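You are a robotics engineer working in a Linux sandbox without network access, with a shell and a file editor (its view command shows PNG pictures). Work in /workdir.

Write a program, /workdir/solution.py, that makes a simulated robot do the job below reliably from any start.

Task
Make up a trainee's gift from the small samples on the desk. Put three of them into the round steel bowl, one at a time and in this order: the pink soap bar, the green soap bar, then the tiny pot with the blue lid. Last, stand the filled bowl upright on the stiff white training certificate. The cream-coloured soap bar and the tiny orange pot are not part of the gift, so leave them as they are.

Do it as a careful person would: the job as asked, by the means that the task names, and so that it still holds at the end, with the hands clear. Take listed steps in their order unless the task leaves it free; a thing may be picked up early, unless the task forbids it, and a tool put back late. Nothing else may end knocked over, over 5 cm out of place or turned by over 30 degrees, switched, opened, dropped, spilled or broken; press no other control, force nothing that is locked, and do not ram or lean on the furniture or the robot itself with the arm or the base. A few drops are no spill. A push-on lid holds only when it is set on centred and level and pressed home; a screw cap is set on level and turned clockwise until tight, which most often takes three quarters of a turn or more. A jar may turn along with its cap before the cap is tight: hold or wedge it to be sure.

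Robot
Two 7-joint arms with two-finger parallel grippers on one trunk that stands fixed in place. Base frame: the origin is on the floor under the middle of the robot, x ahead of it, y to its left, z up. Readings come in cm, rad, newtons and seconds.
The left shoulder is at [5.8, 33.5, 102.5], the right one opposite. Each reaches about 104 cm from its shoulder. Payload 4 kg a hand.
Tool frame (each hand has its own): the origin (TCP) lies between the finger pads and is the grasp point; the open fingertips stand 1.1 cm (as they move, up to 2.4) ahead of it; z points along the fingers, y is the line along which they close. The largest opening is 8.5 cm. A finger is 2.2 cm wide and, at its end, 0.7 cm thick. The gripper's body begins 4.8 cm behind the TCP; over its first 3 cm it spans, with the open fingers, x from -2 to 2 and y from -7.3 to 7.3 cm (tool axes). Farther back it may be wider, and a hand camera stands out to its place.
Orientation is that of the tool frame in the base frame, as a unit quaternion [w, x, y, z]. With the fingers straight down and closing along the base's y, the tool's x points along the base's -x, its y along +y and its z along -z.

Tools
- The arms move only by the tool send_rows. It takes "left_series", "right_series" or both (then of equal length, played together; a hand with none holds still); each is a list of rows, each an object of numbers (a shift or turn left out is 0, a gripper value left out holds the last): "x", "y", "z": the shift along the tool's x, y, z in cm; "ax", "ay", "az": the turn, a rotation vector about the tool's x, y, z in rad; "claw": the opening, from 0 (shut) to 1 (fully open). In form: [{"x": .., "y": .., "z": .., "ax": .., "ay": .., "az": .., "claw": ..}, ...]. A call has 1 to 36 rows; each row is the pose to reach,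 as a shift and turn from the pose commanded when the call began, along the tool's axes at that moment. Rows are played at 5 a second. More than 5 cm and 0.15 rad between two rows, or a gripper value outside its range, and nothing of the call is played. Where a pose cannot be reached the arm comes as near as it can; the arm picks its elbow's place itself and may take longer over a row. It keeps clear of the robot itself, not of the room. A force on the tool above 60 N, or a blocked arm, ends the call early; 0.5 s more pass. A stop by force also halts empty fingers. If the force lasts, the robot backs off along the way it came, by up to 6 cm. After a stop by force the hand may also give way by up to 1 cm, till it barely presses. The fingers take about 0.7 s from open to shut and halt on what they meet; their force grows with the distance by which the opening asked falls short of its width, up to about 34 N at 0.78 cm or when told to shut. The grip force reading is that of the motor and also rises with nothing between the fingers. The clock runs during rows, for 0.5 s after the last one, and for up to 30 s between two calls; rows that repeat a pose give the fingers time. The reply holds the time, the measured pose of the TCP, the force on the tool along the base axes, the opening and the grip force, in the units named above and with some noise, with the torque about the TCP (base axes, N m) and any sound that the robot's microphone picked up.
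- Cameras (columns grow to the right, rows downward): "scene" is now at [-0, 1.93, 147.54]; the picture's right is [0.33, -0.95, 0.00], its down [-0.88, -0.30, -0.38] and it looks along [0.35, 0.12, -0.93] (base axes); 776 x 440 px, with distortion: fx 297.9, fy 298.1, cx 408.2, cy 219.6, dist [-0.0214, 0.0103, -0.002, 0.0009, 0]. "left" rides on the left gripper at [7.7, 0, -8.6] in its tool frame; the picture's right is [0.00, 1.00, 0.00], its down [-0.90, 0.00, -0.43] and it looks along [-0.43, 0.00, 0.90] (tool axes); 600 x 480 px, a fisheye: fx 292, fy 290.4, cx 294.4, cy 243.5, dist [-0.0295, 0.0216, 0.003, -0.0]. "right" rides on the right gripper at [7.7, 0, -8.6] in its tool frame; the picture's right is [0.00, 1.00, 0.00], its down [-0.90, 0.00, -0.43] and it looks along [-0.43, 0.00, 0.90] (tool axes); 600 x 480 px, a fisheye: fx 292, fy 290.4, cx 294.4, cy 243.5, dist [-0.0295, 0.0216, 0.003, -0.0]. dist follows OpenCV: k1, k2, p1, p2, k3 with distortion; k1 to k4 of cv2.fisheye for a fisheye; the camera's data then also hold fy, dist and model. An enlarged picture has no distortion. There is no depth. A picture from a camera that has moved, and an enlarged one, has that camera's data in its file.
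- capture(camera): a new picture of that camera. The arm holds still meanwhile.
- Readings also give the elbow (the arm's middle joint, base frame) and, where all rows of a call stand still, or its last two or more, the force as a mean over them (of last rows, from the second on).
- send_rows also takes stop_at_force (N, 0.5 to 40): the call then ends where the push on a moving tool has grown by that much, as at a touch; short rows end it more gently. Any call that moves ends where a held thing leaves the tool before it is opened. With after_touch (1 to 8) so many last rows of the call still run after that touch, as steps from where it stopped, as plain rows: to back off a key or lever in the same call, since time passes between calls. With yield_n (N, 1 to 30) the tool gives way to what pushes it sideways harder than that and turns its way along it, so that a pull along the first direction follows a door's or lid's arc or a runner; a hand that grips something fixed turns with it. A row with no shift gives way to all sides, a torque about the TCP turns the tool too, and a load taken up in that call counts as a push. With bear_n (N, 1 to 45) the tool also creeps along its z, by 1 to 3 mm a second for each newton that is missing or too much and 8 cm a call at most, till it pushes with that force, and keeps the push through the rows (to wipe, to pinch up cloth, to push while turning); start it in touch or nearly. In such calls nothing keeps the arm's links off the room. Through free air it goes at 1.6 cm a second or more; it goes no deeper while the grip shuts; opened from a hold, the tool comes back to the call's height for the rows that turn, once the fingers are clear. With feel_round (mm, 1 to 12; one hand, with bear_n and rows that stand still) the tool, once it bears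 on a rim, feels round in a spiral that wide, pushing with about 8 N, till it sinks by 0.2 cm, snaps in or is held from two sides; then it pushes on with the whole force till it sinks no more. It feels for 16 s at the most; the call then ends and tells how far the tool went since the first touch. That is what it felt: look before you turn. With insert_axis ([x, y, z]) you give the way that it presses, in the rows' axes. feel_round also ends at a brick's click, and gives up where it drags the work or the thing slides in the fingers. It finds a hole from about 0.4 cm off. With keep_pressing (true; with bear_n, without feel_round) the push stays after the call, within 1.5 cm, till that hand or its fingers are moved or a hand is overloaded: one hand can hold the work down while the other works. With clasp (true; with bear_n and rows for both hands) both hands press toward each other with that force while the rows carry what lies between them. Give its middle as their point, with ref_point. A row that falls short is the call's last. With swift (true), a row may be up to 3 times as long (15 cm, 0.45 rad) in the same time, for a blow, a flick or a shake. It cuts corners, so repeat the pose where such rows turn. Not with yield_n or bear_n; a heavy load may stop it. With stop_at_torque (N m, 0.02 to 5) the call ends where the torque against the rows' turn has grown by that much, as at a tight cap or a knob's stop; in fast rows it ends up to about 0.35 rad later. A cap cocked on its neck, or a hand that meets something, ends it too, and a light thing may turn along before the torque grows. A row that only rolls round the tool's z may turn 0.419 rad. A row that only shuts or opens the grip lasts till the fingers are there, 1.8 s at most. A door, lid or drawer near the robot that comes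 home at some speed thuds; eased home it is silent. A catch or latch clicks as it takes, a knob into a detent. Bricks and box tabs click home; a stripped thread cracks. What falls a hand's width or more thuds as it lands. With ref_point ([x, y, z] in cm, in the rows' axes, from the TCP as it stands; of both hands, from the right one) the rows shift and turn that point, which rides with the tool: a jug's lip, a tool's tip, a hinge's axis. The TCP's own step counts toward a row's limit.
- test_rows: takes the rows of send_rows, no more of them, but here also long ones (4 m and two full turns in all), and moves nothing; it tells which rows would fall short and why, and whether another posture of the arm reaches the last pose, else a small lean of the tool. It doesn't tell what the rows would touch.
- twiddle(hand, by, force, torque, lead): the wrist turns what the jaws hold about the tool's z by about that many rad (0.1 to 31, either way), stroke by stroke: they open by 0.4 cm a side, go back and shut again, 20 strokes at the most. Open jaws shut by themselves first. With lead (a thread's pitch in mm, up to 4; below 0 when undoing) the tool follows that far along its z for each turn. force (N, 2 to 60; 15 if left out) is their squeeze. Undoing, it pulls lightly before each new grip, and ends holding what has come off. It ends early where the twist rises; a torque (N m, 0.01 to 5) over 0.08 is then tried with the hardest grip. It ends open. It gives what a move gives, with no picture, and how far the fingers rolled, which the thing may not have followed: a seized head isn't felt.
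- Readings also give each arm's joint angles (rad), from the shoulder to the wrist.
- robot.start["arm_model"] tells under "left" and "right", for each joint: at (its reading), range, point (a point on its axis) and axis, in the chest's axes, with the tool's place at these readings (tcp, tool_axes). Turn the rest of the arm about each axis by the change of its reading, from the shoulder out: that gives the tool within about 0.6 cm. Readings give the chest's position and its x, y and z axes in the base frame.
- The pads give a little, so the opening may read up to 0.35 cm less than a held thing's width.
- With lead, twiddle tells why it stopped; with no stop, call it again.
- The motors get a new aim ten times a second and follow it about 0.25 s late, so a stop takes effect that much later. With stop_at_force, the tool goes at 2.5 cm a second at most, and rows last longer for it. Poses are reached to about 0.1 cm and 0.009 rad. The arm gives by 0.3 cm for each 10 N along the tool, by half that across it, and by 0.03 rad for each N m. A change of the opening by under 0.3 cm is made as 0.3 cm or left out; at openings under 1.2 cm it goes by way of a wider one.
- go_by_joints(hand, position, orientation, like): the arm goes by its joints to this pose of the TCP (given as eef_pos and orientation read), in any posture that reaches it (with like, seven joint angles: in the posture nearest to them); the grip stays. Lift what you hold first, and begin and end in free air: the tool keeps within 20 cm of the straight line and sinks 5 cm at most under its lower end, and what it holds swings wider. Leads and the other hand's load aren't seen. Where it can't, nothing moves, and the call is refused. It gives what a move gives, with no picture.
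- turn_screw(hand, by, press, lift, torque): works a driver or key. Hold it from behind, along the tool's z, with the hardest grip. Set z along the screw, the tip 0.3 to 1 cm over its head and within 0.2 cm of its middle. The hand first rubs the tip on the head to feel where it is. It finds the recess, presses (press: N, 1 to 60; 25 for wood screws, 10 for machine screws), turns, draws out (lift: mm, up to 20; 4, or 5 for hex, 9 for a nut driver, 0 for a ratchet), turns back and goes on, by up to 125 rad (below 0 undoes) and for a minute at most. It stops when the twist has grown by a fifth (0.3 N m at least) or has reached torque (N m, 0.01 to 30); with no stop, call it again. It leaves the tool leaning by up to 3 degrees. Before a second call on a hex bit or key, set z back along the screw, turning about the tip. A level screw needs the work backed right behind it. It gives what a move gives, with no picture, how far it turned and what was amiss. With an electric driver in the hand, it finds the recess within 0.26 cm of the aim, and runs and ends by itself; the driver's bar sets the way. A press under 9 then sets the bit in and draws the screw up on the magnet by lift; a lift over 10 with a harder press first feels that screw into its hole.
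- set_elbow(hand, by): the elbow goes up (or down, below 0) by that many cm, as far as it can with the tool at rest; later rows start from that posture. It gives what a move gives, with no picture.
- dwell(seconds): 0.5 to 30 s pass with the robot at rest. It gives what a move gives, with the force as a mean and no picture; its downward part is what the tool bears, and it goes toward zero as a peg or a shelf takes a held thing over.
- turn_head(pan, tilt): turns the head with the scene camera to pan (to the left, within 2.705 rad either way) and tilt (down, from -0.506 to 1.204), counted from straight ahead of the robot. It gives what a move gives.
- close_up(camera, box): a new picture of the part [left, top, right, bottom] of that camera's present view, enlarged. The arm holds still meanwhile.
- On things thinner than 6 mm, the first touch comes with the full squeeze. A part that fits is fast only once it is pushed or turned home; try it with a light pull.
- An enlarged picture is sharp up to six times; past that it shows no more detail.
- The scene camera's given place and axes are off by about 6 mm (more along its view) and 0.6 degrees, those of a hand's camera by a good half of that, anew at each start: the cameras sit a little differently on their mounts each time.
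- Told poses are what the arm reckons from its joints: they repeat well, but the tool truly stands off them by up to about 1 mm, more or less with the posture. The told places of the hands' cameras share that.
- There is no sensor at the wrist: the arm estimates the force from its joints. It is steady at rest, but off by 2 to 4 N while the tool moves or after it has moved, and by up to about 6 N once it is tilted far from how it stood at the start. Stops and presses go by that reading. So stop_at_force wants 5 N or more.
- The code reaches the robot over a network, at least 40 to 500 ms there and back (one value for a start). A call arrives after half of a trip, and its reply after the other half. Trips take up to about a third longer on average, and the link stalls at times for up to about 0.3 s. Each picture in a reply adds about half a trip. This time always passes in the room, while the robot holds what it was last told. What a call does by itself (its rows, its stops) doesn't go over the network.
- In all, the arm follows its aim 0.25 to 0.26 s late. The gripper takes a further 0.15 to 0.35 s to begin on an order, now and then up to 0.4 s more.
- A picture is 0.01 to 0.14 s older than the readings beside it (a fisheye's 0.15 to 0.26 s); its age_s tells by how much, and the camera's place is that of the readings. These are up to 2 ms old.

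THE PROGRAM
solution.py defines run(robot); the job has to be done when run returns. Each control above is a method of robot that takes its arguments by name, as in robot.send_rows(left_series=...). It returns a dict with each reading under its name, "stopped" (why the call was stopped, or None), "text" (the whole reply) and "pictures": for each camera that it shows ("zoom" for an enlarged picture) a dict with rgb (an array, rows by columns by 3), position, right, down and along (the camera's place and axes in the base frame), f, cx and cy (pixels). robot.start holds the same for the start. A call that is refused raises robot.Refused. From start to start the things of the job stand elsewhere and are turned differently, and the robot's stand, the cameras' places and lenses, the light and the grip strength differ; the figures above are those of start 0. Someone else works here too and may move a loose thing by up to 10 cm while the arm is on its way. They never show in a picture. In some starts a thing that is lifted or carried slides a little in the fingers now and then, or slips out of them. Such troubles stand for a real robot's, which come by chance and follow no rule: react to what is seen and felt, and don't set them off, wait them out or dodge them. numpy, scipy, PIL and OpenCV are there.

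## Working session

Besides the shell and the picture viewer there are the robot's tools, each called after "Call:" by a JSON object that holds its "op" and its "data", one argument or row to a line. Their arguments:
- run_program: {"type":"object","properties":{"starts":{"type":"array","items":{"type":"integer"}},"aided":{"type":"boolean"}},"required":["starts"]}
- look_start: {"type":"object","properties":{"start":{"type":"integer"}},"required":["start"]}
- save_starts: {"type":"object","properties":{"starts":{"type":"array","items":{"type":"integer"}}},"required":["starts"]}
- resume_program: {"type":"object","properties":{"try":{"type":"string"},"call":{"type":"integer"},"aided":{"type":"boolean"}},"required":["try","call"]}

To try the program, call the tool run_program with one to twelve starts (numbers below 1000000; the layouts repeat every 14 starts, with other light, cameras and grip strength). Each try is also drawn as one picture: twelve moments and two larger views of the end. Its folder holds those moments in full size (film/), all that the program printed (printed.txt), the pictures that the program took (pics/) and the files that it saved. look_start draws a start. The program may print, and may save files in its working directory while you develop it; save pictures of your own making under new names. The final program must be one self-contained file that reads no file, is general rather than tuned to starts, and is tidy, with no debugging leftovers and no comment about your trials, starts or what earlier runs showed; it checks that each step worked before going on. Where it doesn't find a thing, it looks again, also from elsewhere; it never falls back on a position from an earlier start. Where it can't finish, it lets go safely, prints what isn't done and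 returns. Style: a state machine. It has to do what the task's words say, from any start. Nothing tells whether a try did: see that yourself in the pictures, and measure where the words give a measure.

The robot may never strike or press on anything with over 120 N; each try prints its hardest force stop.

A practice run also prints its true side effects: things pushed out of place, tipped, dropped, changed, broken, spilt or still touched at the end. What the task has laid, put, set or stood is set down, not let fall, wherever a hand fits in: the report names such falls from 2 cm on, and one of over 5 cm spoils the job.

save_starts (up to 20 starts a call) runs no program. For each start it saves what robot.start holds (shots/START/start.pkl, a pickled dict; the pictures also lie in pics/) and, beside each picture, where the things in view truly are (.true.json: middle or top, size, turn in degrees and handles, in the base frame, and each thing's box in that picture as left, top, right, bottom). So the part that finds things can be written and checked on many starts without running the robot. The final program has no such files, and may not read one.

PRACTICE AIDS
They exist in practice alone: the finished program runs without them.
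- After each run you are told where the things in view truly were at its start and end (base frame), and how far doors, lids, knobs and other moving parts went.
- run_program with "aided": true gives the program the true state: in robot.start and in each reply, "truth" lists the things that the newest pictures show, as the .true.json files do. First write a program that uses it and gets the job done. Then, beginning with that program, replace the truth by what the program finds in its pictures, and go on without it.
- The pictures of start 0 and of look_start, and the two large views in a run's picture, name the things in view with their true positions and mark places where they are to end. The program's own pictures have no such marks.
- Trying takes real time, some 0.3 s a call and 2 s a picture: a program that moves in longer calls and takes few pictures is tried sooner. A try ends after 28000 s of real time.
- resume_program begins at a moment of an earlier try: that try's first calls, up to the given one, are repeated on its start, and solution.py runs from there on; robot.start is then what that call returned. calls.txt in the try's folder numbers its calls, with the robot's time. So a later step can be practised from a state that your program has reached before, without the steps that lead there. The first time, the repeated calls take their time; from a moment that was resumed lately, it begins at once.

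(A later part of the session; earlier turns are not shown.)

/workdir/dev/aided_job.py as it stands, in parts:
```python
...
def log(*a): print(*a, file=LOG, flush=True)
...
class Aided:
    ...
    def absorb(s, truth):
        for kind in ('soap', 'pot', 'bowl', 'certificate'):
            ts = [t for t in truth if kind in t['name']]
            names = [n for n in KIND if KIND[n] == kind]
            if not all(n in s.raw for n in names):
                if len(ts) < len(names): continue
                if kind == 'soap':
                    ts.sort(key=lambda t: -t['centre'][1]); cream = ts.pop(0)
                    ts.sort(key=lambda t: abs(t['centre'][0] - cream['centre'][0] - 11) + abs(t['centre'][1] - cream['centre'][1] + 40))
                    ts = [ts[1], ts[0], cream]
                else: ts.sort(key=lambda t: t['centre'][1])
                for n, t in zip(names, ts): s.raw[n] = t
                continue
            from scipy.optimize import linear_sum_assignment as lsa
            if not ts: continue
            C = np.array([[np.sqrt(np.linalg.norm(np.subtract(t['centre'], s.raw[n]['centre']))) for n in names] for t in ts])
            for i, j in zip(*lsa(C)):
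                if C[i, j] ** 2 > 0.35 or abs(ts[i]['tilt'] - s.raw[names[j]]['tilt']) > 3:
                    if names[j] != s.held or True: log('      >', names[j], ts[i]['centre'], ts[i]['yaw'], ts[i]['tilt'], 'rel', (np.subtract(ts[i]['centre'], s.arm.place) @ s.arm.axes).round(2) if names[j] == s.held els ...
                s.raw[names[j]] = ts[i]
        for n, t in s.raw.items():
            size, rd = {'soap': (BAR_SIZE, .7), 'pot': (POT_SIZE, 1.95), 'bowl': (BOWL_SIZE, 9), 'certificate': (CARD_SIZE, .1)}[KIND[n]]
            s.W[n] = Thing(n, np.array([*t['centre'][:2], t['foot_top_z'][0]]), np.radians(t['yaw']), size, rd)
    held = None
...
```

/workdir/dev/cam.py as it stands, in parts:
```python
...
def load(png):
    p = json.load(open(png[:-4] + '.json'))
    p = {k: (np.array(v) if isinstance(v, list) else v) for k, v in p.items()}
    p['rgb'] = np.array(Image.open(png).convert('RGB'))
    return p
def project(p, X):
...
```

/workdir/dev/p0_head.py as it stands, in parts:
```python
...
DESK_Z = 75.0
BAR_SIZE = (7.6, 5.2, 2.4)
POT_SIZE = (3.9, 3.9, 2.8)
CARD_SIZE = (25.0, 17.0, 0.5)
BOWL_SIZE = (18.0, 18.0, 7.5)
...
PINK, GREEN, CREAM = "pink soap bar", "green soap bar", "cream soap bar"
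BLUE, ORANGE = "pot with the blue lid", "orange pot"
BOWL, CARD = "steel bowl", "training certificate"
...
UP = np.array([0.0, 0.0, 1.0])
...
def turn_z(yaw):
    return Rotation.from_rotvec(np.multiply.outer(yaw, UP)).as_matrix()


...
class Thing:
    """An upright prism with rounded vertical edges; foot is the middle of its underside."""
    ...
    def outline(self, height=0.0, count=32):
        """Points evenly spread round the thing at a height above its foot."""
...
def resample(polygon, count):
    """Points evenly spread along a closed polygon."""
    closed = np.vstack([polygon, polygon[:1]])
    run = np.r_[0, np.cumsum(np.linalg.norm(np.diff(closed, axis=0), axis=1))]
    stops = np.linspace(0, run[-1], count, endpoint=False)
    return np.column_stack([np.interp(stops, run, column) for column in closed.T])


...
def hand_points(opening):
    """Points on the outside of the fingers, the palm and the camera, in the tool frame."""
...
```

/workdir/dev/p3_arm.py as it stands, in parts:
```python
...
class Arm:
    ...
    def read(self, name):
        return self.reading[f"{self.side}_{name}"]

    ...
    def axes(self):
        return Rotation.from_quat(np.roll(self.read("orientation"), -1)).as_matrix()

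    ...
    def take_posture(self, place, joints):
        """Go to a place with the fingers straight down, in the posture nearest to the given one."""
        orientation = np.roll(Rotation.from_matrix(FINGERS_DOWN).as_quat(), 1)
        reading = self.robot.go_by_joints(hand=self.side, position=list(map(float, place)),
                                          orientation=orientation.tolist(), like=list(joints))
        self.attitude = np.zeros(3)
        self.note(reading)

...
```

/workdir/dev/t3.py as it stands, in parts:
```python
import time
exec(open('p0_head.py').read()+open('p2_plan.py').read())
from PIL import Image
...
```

View /workdir/m.png

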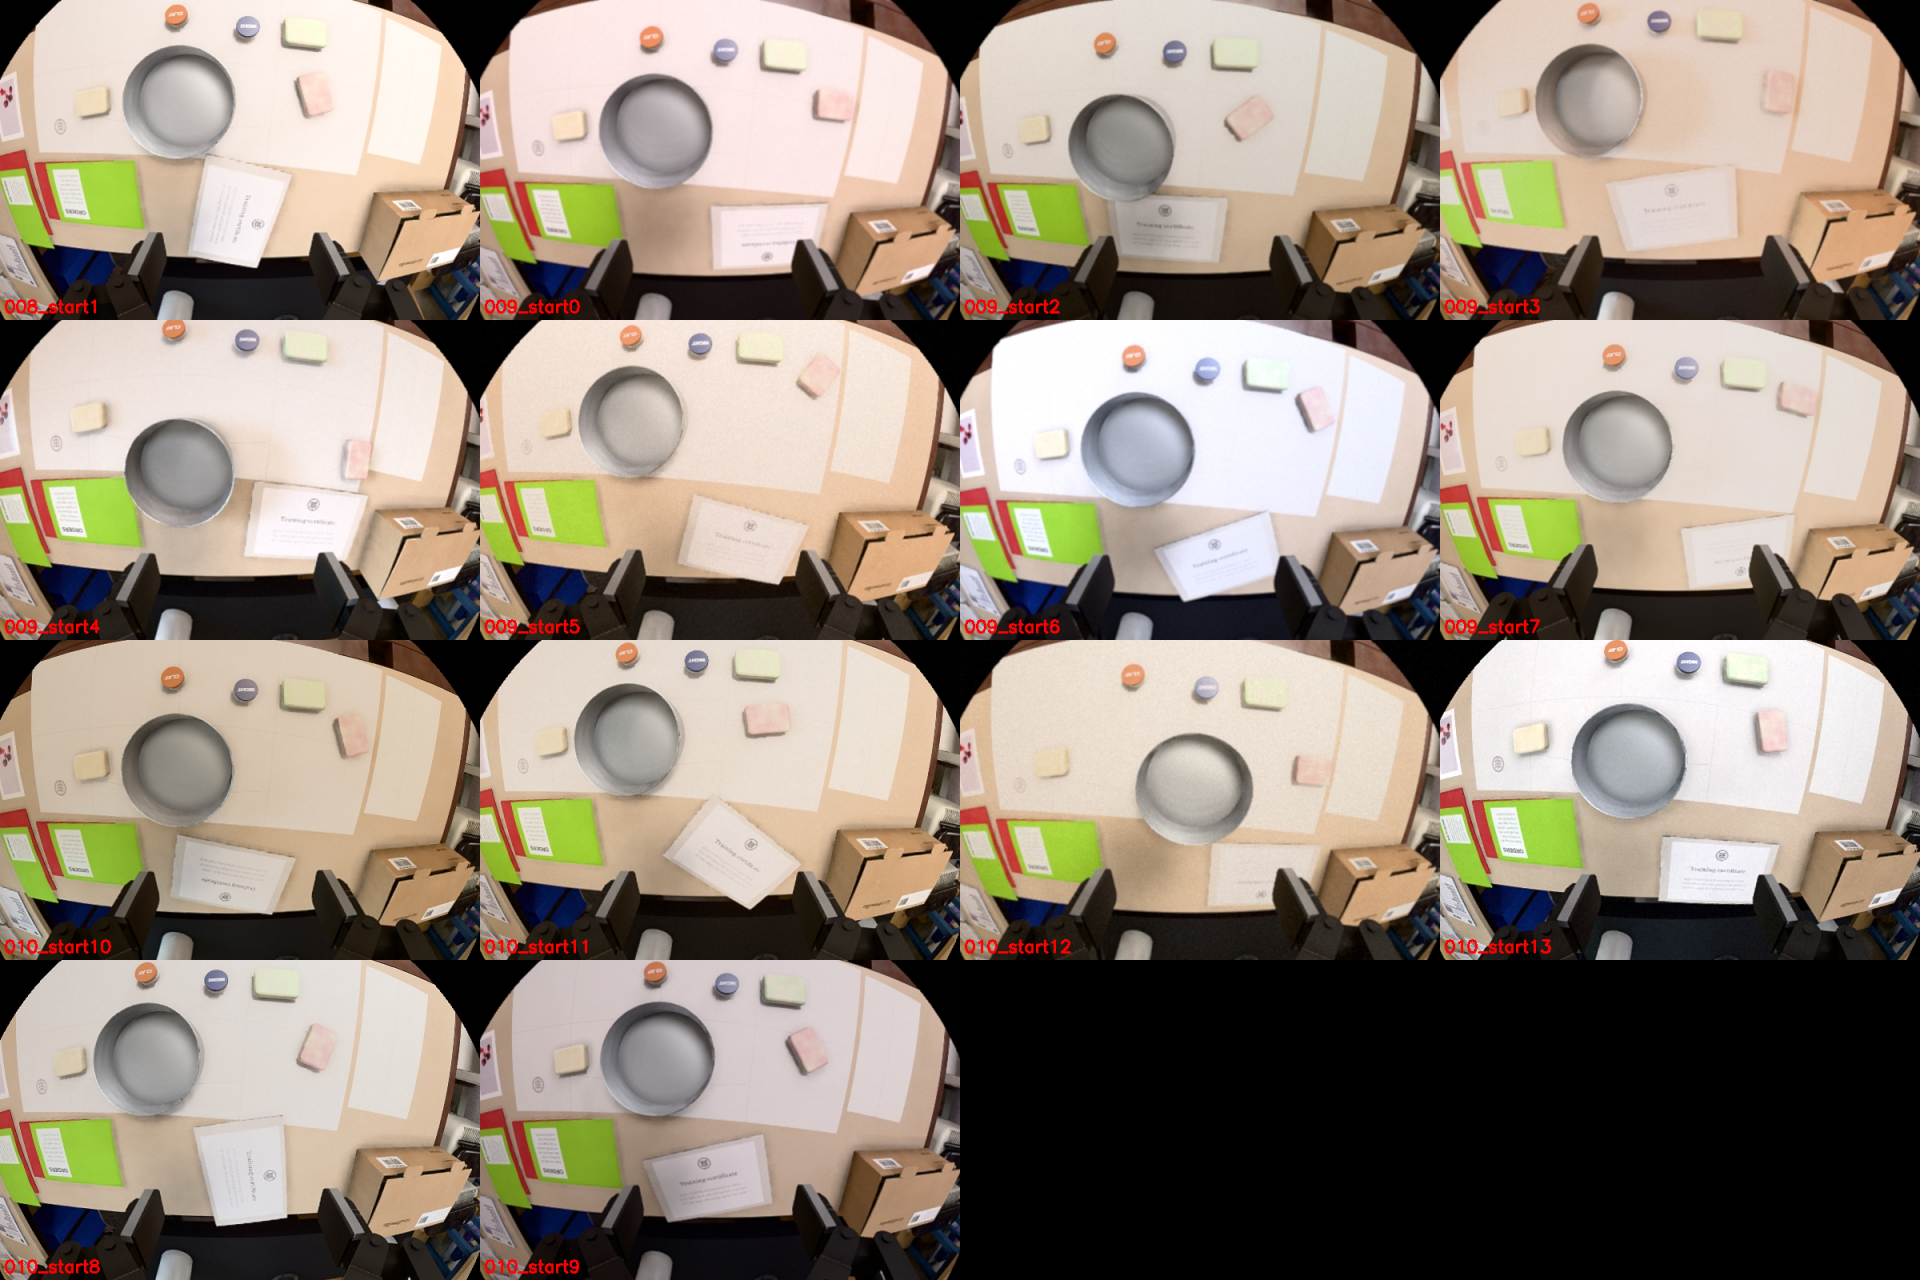

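```bash
cd /workdir/dev; cat > data.py <<'E'
import pickle,glob,numpy as np,cv2,sys
def runs(pattern=None):
    fs=sorted(glob.glob('../runs/00[89]*/shots.pkl')+glob.glob('../runs/01*/shots.pkl')) if pattern is None else sorted(glob.glob(pattern))
    for f in fs:
        yield f.split('/')[-2], pickle.load(open(f,'rb'))
E
cat > c1.py <<'E'
from data import *; from cam import *
import matplotlib; matplotlib.use('Agg'); import matplotlib.pyplot as plt
exec(open('p0_head.py').read())
col={PINK:'r',GREEN:'g',CREAM:'y',BLUE:'b',ORANGE:'orange',CARD:'k',BOWL:'gray','desk':'brown','sheet':'c'}
fig,ax=plt.subplots(1,2,figsize=(20,10))
def samp(p,X):
    uv=project(p,X); ok=(uv[:,0]>1)&(uv[:,0]<598)&(uv[:,1]>1)&(uv[:,1]<478)&(np.hypot(uv[:,0]-294,uv[:,1]-243)<320)
    if ok.mean()<0.9: return None
    c=p['rgb'][uv[ok,1].round().astype(int),uv[ok,0].round().astype(int)].astype(float)
    if (c.max(1)<70).mean()>0.3 and c[:,2].mean()<c[:,0].mean()+10: return None
    return np.median(c,0)
def ch(c):
    l=np.log(c+12); return np.array([l[0]-l[1], (l[0]+l[1])/2-l[2]])
for name,S in runs():
    for s in S:
        p=s['pic']
        if p['model']!='fisheye' or s['held']: continue
        rgb=p['rgb'].reshape(-1,3).astype(float); b=rgb[(rgb.min(1)>np.percentile(rgb.min(1),80))]; W=np.median(b,0)
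        for n,t in s['truth'].items():
            c=np.array([*t['centre'][:2],t['foot_top_z'][1]])
            g=np.random.uniform(-1,1,(200,3))*[1.2,1.2,0]
            if n==BOWL: c[2]=76; g*=4
            if n==CARD: g*=5
            v=samp(p,c+g)
            if v is None: continue
            if n in(PINK,GREEN) and name in('009_start4','009_start5') and t['centre'][0]<42: continue
            ax[0].plot(*ch(v),'.',color=col[n]); ax[1].plot(*(ch(v)-ch(W)),'.',color=col[n])
        if s['tag']=='survey':
            for n,c in (('desk',[37,-14,75]),('desk',[40,33,75]),('sheet',[62,38,75]),('sheet',[70,-3,75])):
                v=samp(p,np.array(c)+np.random.uniform(-1,1,(200,3))*[1.2,1.2,0])
                if v is not None: ax[0].plot(*ch(v),'x',color=col[n]); ax[1].plot(*(ch(v)-ch(W)),'x',color=col[n])
for a in ax: a.set_xlim(-.25,.4); a.set_ylim(-.4,.5); a.grid()
plt.tight_layout(); plt.savefig('../m.png',dpi=80)
E
python3 c1.py 2>&1 | tail -3
```

```text
    import matplotlib; matplotlib.use('Agg'); import matplotlib.pyplot as plt
    ^^^^^^^^^^^^^^^^^
ModuleNotFoundError: No module named 'matplotlib'
```

View /workdir/m.png

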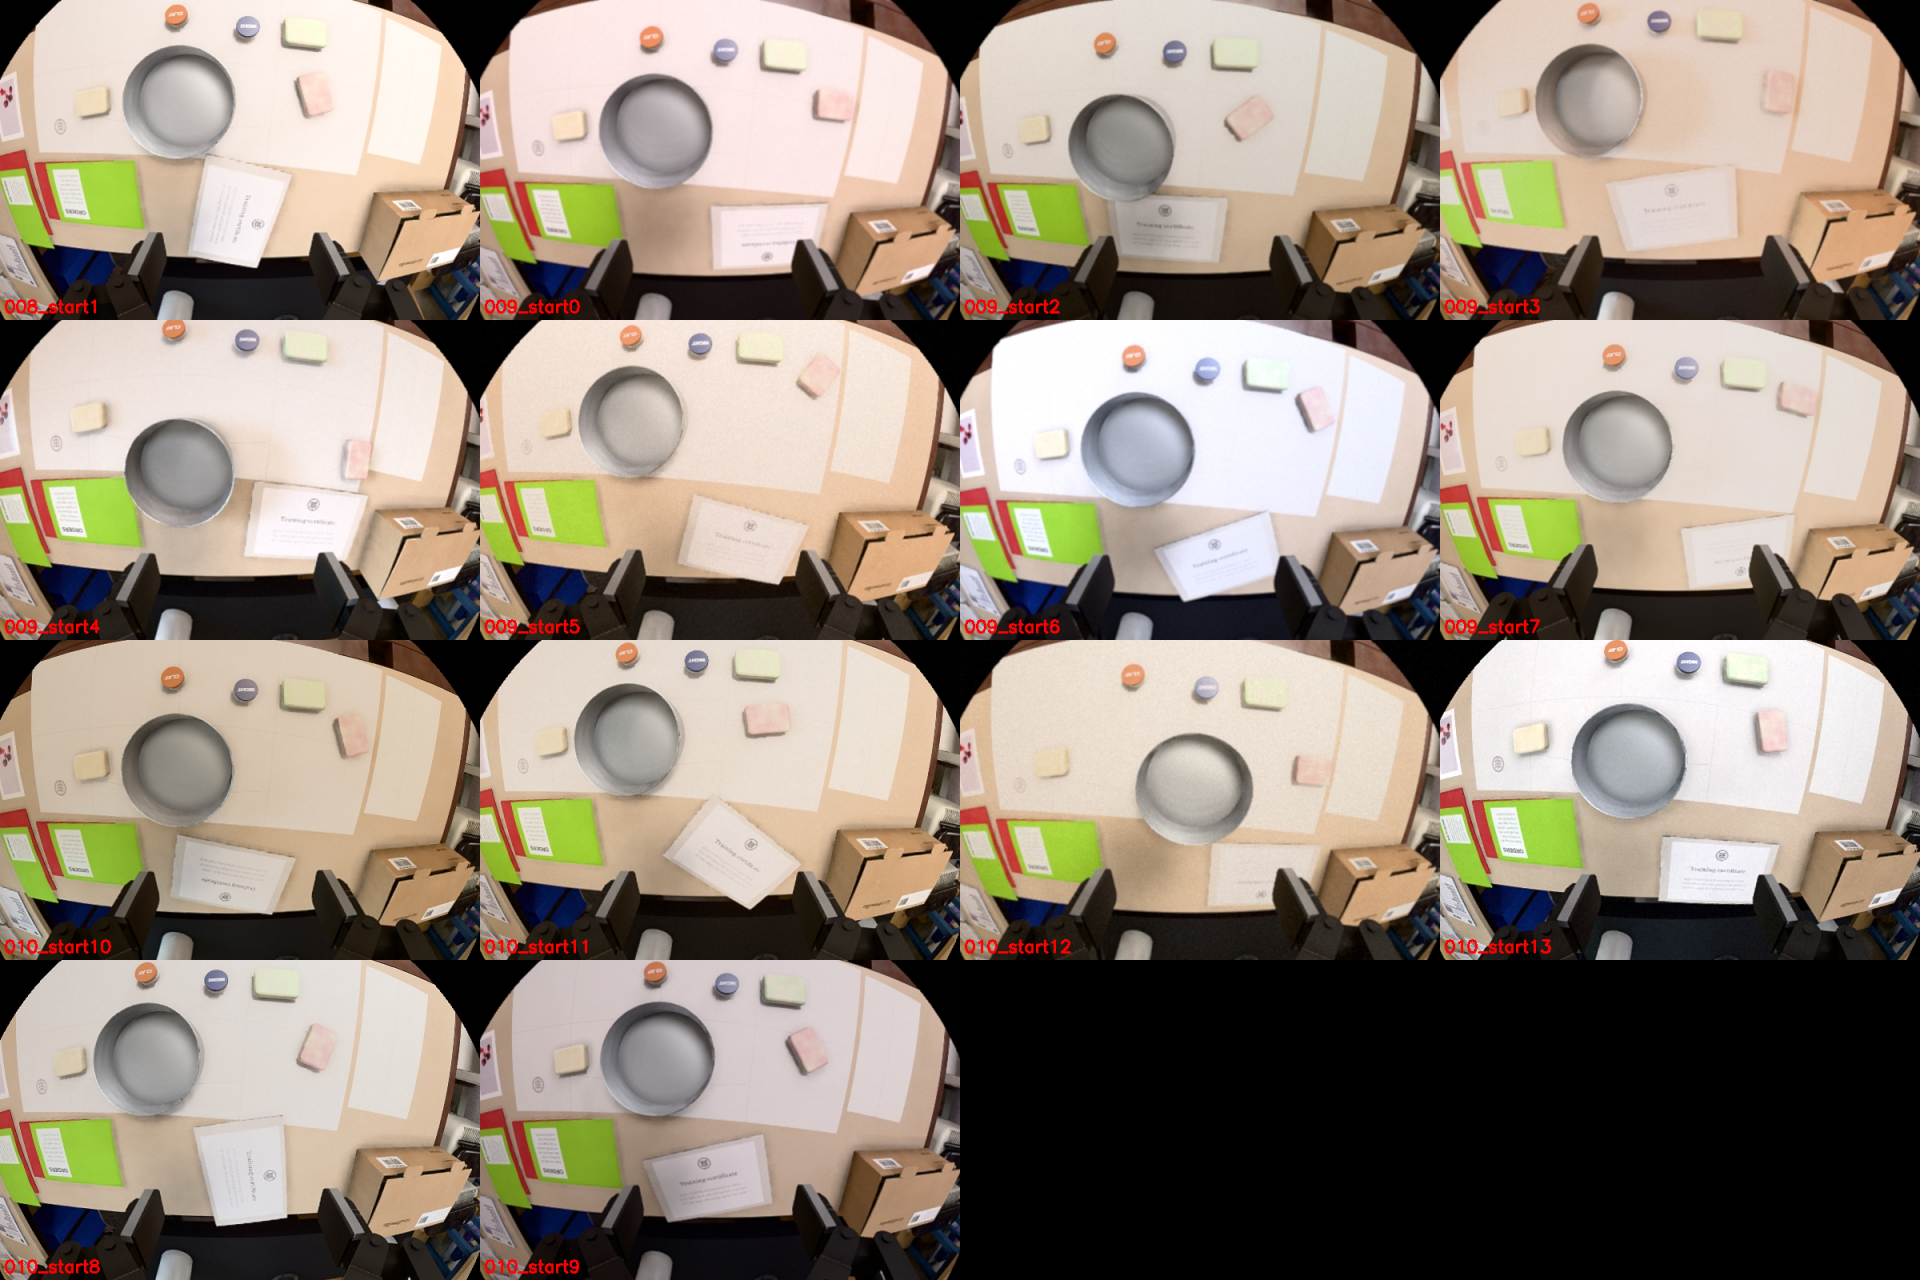

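```bash
cd /workdir/dev; python3 - <<'E'
s=open('c1.py').read()
s=s.replace("import matplotlib; matplotlib.use('Agg'); import matplotlib.pyplot as plt\n","""
class Ax:
    def __init__(s):
        s.im=np.full((900,700,3),255,np.uint8)
        for v in np.arange(-.4,.51,.1):
            cv2.line(s.im,s.p(v,-1),s.p(v,1),(220,220,220) if abs(v)>.01 else (0,0,0)); cv2.line(s.im,s.p(-1,v),s.p(1,v),(220,220,220) if abs(v)>.01 else (0,0,0))
    def p(s,x,y): return int(250+x*1000),int(500-y*1000)
    def plot(s,x,y,m,color):
        c={'r':(120,60,255),'g':(0,170,0),'y':(0,200,220),'b':(255,0,0),'orange':(0,120,255),'k':(0,0,0),'gray':(150,150,150),'brown':(20,60,120),'c':(220,220,0)}[color]
        cv2.circle(s.im,s.p(x,y),2 if m=='.' else 4,c,-1 if m=='.' else 1)
""")
s=s.replace("fig,ax=plt.subplots(1,2,figsize=(20,10))","ax=[Ax(),Ax()]")
s=s[:s.index("for a in ax")]+"cv2.imwrite('../m.png',np.hstack([a.im for a in ax]))\n"
open('c1.py','w').write(s)
E
python3 c1.py 2>&1 | tail -3
```

```text
(no output)
```

View /workdir/m.png

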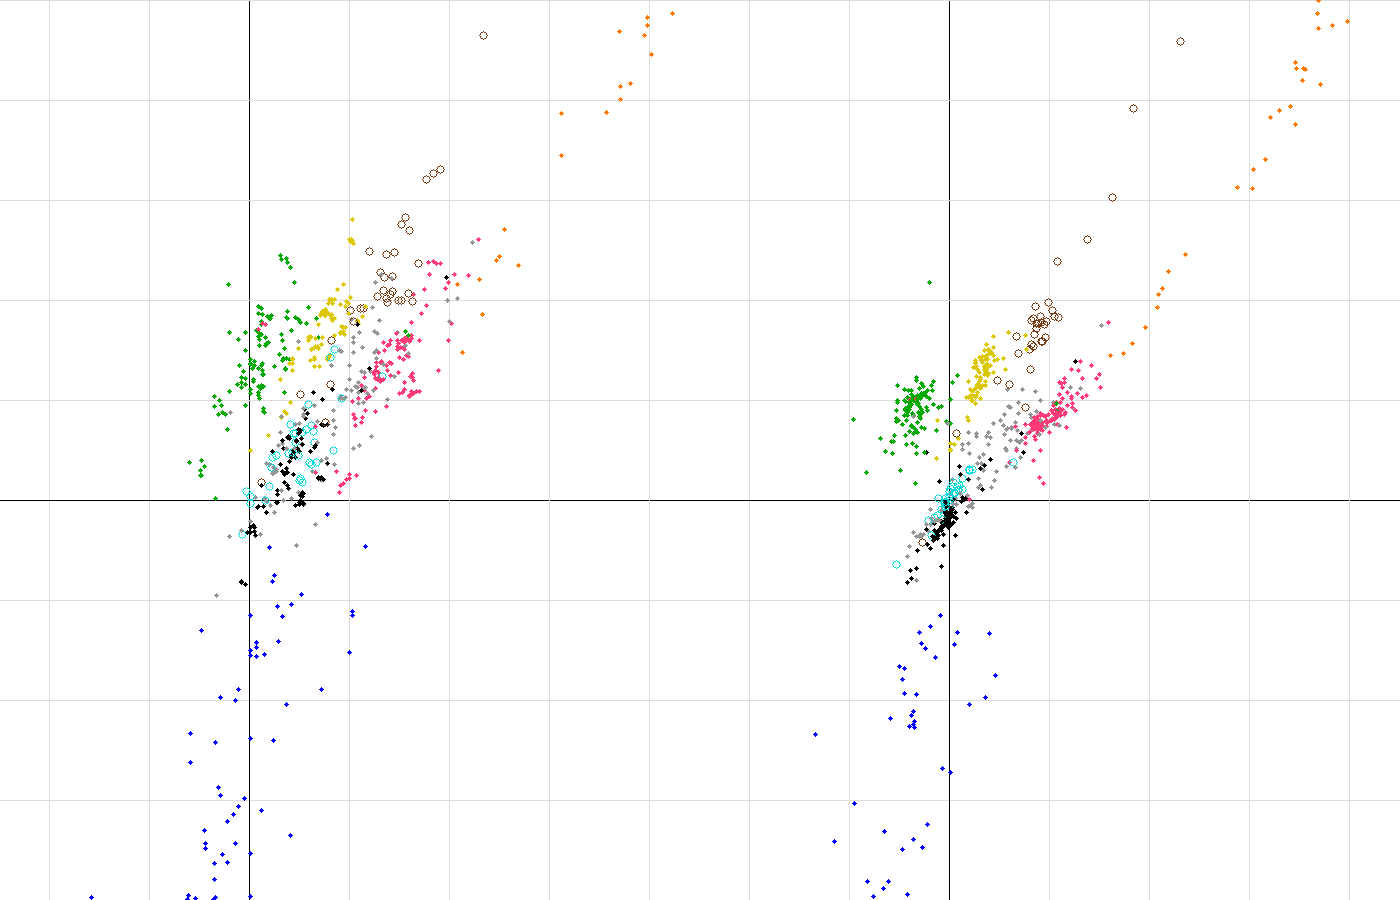

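```bash
cd /workdir/dev; cat > c2.py <<'E'
from data import *; from cam import *
rows=[]
for name,S in runs():
    if name not in ('009_start3','010_start12','008_start1'): continue
    sel=[s for s in S if s['tag'] in('survey','hover pink soap bar','card')]
    sel=[sel[0],sel[1],[s for s in S if s['tag']=='check'][-2],sel[-1]]
    a=[];b=[]
    for s in sel:
        rgb=s['pic']['rgb']; r=cv2.GaussianBlur(rgb.astype(np.float32),(0,0),1.0)
        f=r.reshape(-1,3); W=np.median(f[f.min(1)>=np.percentile(f.min(1),80)],0)
        l=np.log(r+12)-np.log(W+12); A=l[...,0]-l[...,1]; B=(l[...,0]+l[...,1])/2-l[...,2]
        t=A-0.5*B
        a.append(cv2.resize(rgb[:400,:,::-1],(480,320),interpolation=cv2.INTER_AREA))
        b.append(cv2.resize(cv2.cvtColor(np.clip(128+t*1200,0,255).astype(np.uint8)[:400],cv2.COLOR_GRAY2BGR),(480,320),interpolation=cv2.INTER_AREA))
    rows+= [np.hstack(a),np.hstack(b)]
cv2.imwrite('../m.png',np.vstack(rows))
E
python3 c2.py
```

```text
(no output)
```

View /workdir/m.png

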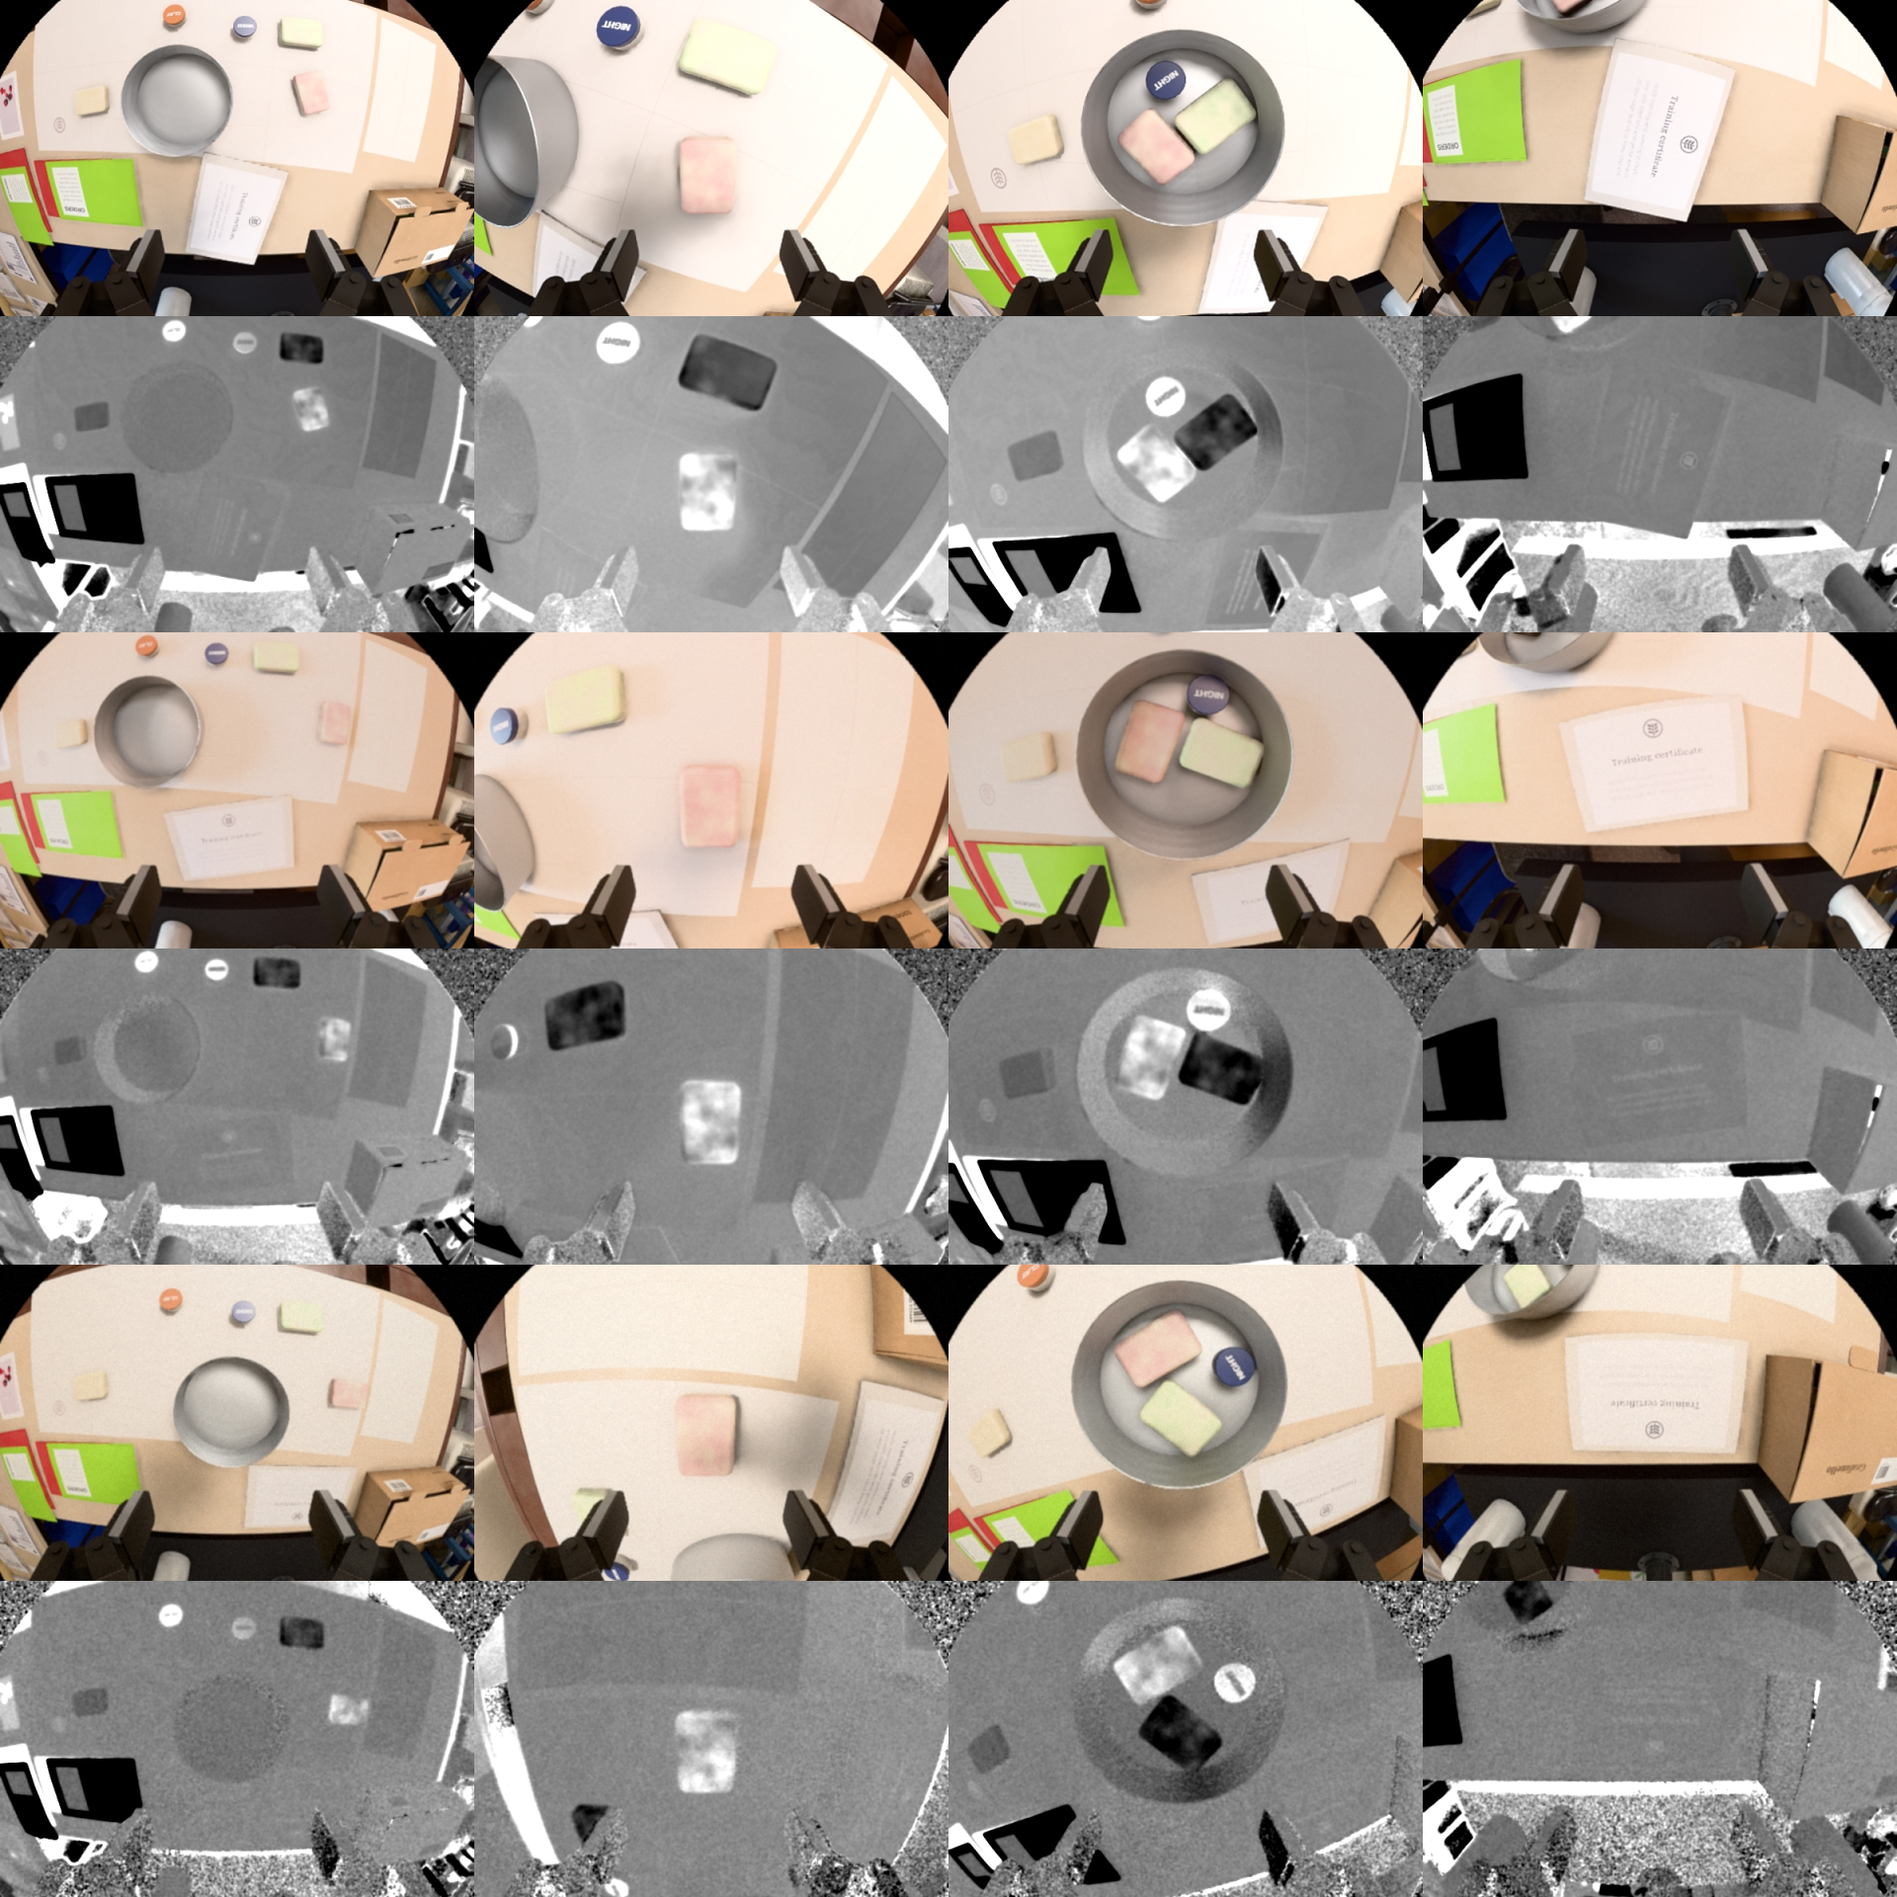

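```bash
cd /workdir/dev; cat > p1_see.py <<'E'
# ---------------------------------------------------------------- seeing

@dataclass(frozen=True)
class Look:
    """How a thing shows in (light, warmth, tint), the log colours relative to white paper."""
    size: tuple
    rounding: float
    band: tuple      # heights over its foot between which its outline is taken
    step: tuple      # the colour step that counts as an edge
    low: tuple       # bounds of its own colour
    high: tuple


LOOKS = {
    PINK: Look(BAR_SIZE, 0.7, (0.3, 2.1), (0.4, 0.15, 0.025), (-0.9, -0.12, 0.022), (0.2, 0.3, 0.15)),
    GREEN: Look(BAR_SIZE, 0.7, (0.3, 2.1), (0.4, 0.15, 0.025), (-0.9, -0.1, -0.2), (0.2, 0.3, -0.053)),
    CREAM: Look(BAR_SIZE, 0.7, (0.3, 2.1), (0.2, 0.06, 0.025), (-0.6, 0.03, -0.053), (0.2, 0.3, -0.012)),
    BLUE: Look(POT_SIZE, 1.95, (1.8, 2.8), (0.5, 0.08, 0.1), (-2.2, -1.3, -0.05), (-0.1, -0.08, 0.5)),
    ORANGE: Look(POT_SIZE, 1.95, (1.8, 2.8), (0.5, 0.15, 0.05), (-1.2, 0.13, 0.05), (0.0, 1.0, 0.4)),
    BOWL: Look(BOWL_SIZE, 9.0, (7.5, 7.5), (0.08, 0.06, 0.2), (-1.4, -0.3, -0.06), (0.1, 0.2, 0.06)),
    CARD: Look(CARD_SIZE, 0.1, (0.5, 0.5), (0.05, 0.04, 0.2), (-0.7, -0.25, -0.04), (0.2, 0.13, 0.04)),
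}
COLOUR_AXES = np.array([[1 / 3, 1 / 3, 1 / 3], [0.5, 0.5, -1.0], [0.75, -1.25, 0.5]], np.float32)
WORK_AREA = ((12.0, 92.0), (-36.0, 68.0))
CELL = 0.4


class View:
    """A picture of the hand camera; `mount` corrects the camera's told place and axes."""

    def __init__(self, picture, mount):
        self.lens = picture
        told = np.column_stack([picture["right"], picture["down"], picture["along"]])
        self.position = picture["position"] + told @ mount[:3]
        self.axes = told @ Rotation.from_rotvec(mount[3:]).as_matrix()
        levels = np.log(cv2.GaussianBlur(picture["rgb"].astype(np.float32), (0, 0), 0.8) + 12)
        paleness = levels.min(axis=2)
        white = np.median(levels[paleness >= np.percentile(paleness, 80)], axis=0)
        self.colours = (levels - white) @ COLOUR_AXES.T
        self.blurred = cv2.GaussianBlur(self.colours, (0, 0), 1.5)
        self.clear = np.zeros(paleness.shape, np.uint8)
        cv2.circle(self.clear, (round(picture["cx"]), round(picture["cy"])), round(1.06 * picture["f"]), 1, -1)
        self.clear[[0, -1]] = self.clear[:, [0, -1]] = 0

    def pixels(self, points):
        x, y, z = np.moveaxis((points - self.position) @ self.axes, -1, 0)
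        aside = np.hypot(x, y) + 1e-9
        angle = np.arctan2(aside, z)
        scale = angle * np.polyval([*self.lens["dist"][::-1], 1], angle ** 2) / aside
        return np.stack([self.lens["f"] * x * scale + self.lens["cx"],
                         self.lens["fy"] * y * scale + self.lens["cy"]], axis=-1).astype(np.float32)

    def hide(self, points, margin=9):
        """Leave out the part of the picture that a convex body covers."""
        hull = cv2.convexHull(self.pixels(points).clip(-2000, 2000).astype(np.int32))
        cv2.fillConvexPoly(self.clear, hull, 0)
        cv2.polylines(self.clear, [hull], True, 0, 2 * margin)

    def sample(self, points, blurred=False):
        """Colours at a 2-d array of points, and which of them are in clear view."""
        pixels = self.pixels(points)
        colours = cv2.remap(self.blurred if blurred else self.colours, pixels, None, cv2.INTER_LINEAR)
        return colours, cv2.remap(self.clear, pixels, None, cv2.INTER_NEAREST) > 0

    def silhouette(self, thing, count=96):
        """The thing's outline as the camera sees it, cast on the level of its top, with normals."""
        rays = np.vstack([thing.outline(height, 200) for height in LOOKS[thing.name].band]) - self.position
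        cast = self.position + rays * (thing.top - self.position[2]) / rays[:, 2:]
        ring = resample(cv2.convexHull(cast[:, :2].astype(np.float32))[:, 0], count)
        along = np.roll(ring, -1, axis=0) - np.roll(ring, 1, axis=0)
        normals = np.c_[along[:, 1], -along[:, 0], np.zeros(count)] / np.linalg.norm(along, axis=1)[:, None]
        return np.c_[ring, np.full(count, thing.top)], normals


def edge_strength(view, name, ring, normals, offsets):
    """How clear an edge lies at each offset along each normal, from 0 to 1; NaN where hidden."""
    spread = 1.6 * np.linalg.norm(ring - view.position, axis=1)[:, None] / view.lens["f"]
    along = np.cross(normals, UP)[:, None]
    step, clear = 0, True
    for side, slide in product((-1, 1), (-1, 0, 1)):
        points = ring[:, None] + (offsets + side * spread)[..., None] * normals[:, None]
        colours, seen = view.sample(points + 1.5 * slide * spread[..., None] * along)
        step, clear = step + side * colours / 3, clear & seen
    step = np.linalg.norm(step / LOOKS[name].step, axis=-1)
    return np.where(clear, step / (step + 1), np.nan)


def fit_outline(view, thing, reach=1.2, free_height=False):
    """Shift and turn a thing until its outline lies on the picture's edges.

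    Returns it with the shares of its outline that are in view and that show as an edge.
    """
    for stride in reach / np.array([4, 8, 20, 50]):
        ring, normals = view.silhouette(thing)
        middle = thing.foot + thing.size[2] * UP
        spokes = ring - middle
        radius = np.linalg.norm(spokes, axis=1).mean()
        effects = np.c_[normals[:, :2], np.cross(spokes, normals)[:, 2] / radius,
                        (spokes * normals).sum(axis=1) / radius]
        strides = np.arange(-4, 5)
        trials = np.array(list(product(strides, strides, [0] if thing.is_round else strides,
                                       strides[2:-2] if free_height else [0])))
        strength = edge_strength(view, thing.name, ring, normals, np.arange(-32, 33) * stride / 2)
        strength = np.nan_to_num(strength, nan=0.2)
        if stride > 0.1:
            strength = cv2.blur(strength, (3, 1))
        columns = np.rint(2 * trials @ effects.T).astype(int).clip(-32, 32) + 32
        x, y, turn, growth = trials[strength[np.arange(len(ring)), columns].sum(axis=1).argmax()] * stride
        moved = view.position + (middle + [x, y, 0] - view.position) / (1 + growth / radius)
        thing = replace(thing, foot=moved - thing.size[2] * UP, yaw=thing.yaw + turn / radius)
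    ring, normals = view.silhouette(thing)
    strength = edge_strength(view, thing.name, ring, normals, np.array([-0.12, 0, 0.12])).max(axis=1)
    return thing, np.isfinite(strength).mean(), (strength > 0.42).mean()


def has_colour(look, colours):
    return ((colours > look.low) & (colours < look.high)).all(axis=-1)


def rough_places(view, thing, count=3):
    """Places in the work area where edges run as the thing's outline does, around its colour."""
    look = LOOKS[thing.name]
    (x0, x1), (y0, y1) = WORK_AREA
    grid = np.moveaxis(np.mgrid[x0:x1:CELL, y0:y1:CELL], 0, -1)
    level = np.full((*grid.shape[:2], 1), thing.foot[2] + np.mean(look.band))
    colours, clear = view.sample(np.dstack([grid, level]), blurred=True)
    steps = [1.5 * np.gradient(colours / np.float32(look.step), axis=axis) for axis in (0, 1)]
    doubled = ((steps[0] + 1j * steps[1]) ** 2).sum(axis=-1)
    doubled *= cv2.erode(clear.astype(np.uint8), np.ones((3, 3))) / (np.abs(doubled) + 0.5)
    layers = [cv2.GaussianBlur(part.astype(np.float32), (0, 0), 0.8) for part in (doubled.real, doubled.imag)]
    half = int(np.hypot(*thing.size[:2]) / 2 / CELL) + 2
    yaws = [0.0] if thing.is_round else np.linspace(0, np.pi, int(2 * thing.size[0]), endpoint=False)
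    scores = []
    for yaw in yaws:
        ring = replace(thing, foot=np.zeros(3), yaw=yaw).outline(0, 240) @ [1, 1j, 0]
        along = np.roll(ring, -1) - np.roll(ring, 1)
        pattern = np.zeros((2 * half + 1, 2 * half + 1), complex)
        cells = tuple(np.rint(part / CELL).astype(int) + half for part in (ring.real, ring.imag))
        np.add.at(pattern, cells, -(along / np.abs(along)) ** 2 / len(ring))
        scores.append(sum(cv2.filter2D(layer, -1, part, borderType=cv2.BORDER_CONSTANT)
                          for layer, part in zip(layers, (pattern.real, pattern.imag))))
    core = (int(0.8 * thing.size[1] / CELL) | 1,) * 2
    coloured = cv2.blur(np.float32(has_colour(look, colours) & clear), core)
    score = np.max(scores, axis=0) * (coloured > 0.4 * cv2.blur(np.float32(clear), core) + 1e-3)
    for _ in range(count):
        cell = np.unravel_index(score.argmax(), score.shape)
        if score[cell] < 0.1:
            return
        yaw = yaws[np.argmax([layer[cell] for layer in scores])]
        yield replace(thing, foot=np.r_[grid[cell], thing.foot[2]], yaw=yaw), score[cell]
        score[np.linalg.norm(grid - grid[cell], axis=-1) < 0.6 * thing.size[1]] = 0


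def face_colours(view, thing):
    """Colours on the inner part of the thing's top, and which of them are in clear view."""
    half = np.array(thing.size[:2]) * (0.33 if thing.is_round else 0.4)
    x, y = np.meshgrid(np.linspace(-half[0], half[0], 100), np.linspace(-half[1], half[1], 68))
    return view.sample(np.dstack([x, y, np.full_like(x, thing.size[2])]) @ turn_z(thing.yaw).T + thing.foot)


E
cat > e1.py <<'E'
from data import *
import time
exec(open('p0_head.py').read()+open('p1_see.py').read())
def true_thing(n,t):
    L=LOOKS[n]; return Thing(n,np.array([*t['centre'][:2],t['foot_top_z'][0]]),np.radians(t['yaw']),L.size,L.rounding)
def mkview(s,mount=np.zeros(6)):
    v=View(s['pic'],mount)
    hp=hand_points(s['width'])[:44]
    W=hp@s['axes'].T+s['place']
    for side in(-1,1): v.hide(W[:40][hp[:40,1]*side>0])
    v.hide(W[36:44])
    return v
def draw(v,t,im,c):
    r,_=v.silhouette(t); 
    for p in v.pixels(r): cv2.circle(im,(int(round(p[0])),int(round(p[1]))),1,c,-1)
if __name__=='__main__':
    name,S=next(runs('../runs/%s/shots.pkl'%sys.argv[1]))
    ims=[]
    for s in S:
        if s['pic']['model']!='fisheye': continue
        v=mkview(s); im=s['pic']['rgb'][...,::-1].copy(); im[v.clear==0]=im[v.clear==0]//2+np.uint8([100,0,0])
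        t0=time.time()
        for n,L in LOOKS.items():
            for c,sc in rough_places(v,Thing(n,np.array([0,0,DESK_Z]),0,L.size,L.rounding)):
                f,vis,sup=fit_outline(v,c)
                good=sup>0.6*vis and vis>0.4
                draw(v,f,im,(0,0,255) if good else (255,255,0))
                p=v.pixels(f.foot+f.size[2]*UP); cv2.putText(im,'%s %d %d %d'%(n[:2],sc*100,vis*100,sup*100),(int(p[0])-40,int(p[1])),0,0.45,(0,0,200) if good else (200,120,0),1)
        print(s['tag'],'%.2f'%(time.time()-t0),end='; ')
        ims.append(im)
    ims=[ims[i] for i in (0,1,3,4,5,7,9,11,12,13,14,17)]
    cv2.imwrite('../m.png',np.vstack([np.hstack(ims[i:i+3]) for i in range(0,len(ims),3)]))
E
python3 e1.py 009_start3
```

```text
survey 1.03; hover pink soap bar 0.97; held pink soap bar 1.00; carry pink soap bar 0.90; check 0.99; hover green soap bar 0.92; held green soap bar 0.91; carry green soap bar 0.94; check 1.08; hover pot with the blue lid 0.88; held pot with the blue lid 0.99; carry pot with the blue lid 0.97; check 0.97; card 0.86; hover bowl 0.99; held bowl 0.94; carry bowl 0.88; check 0.93; 
```

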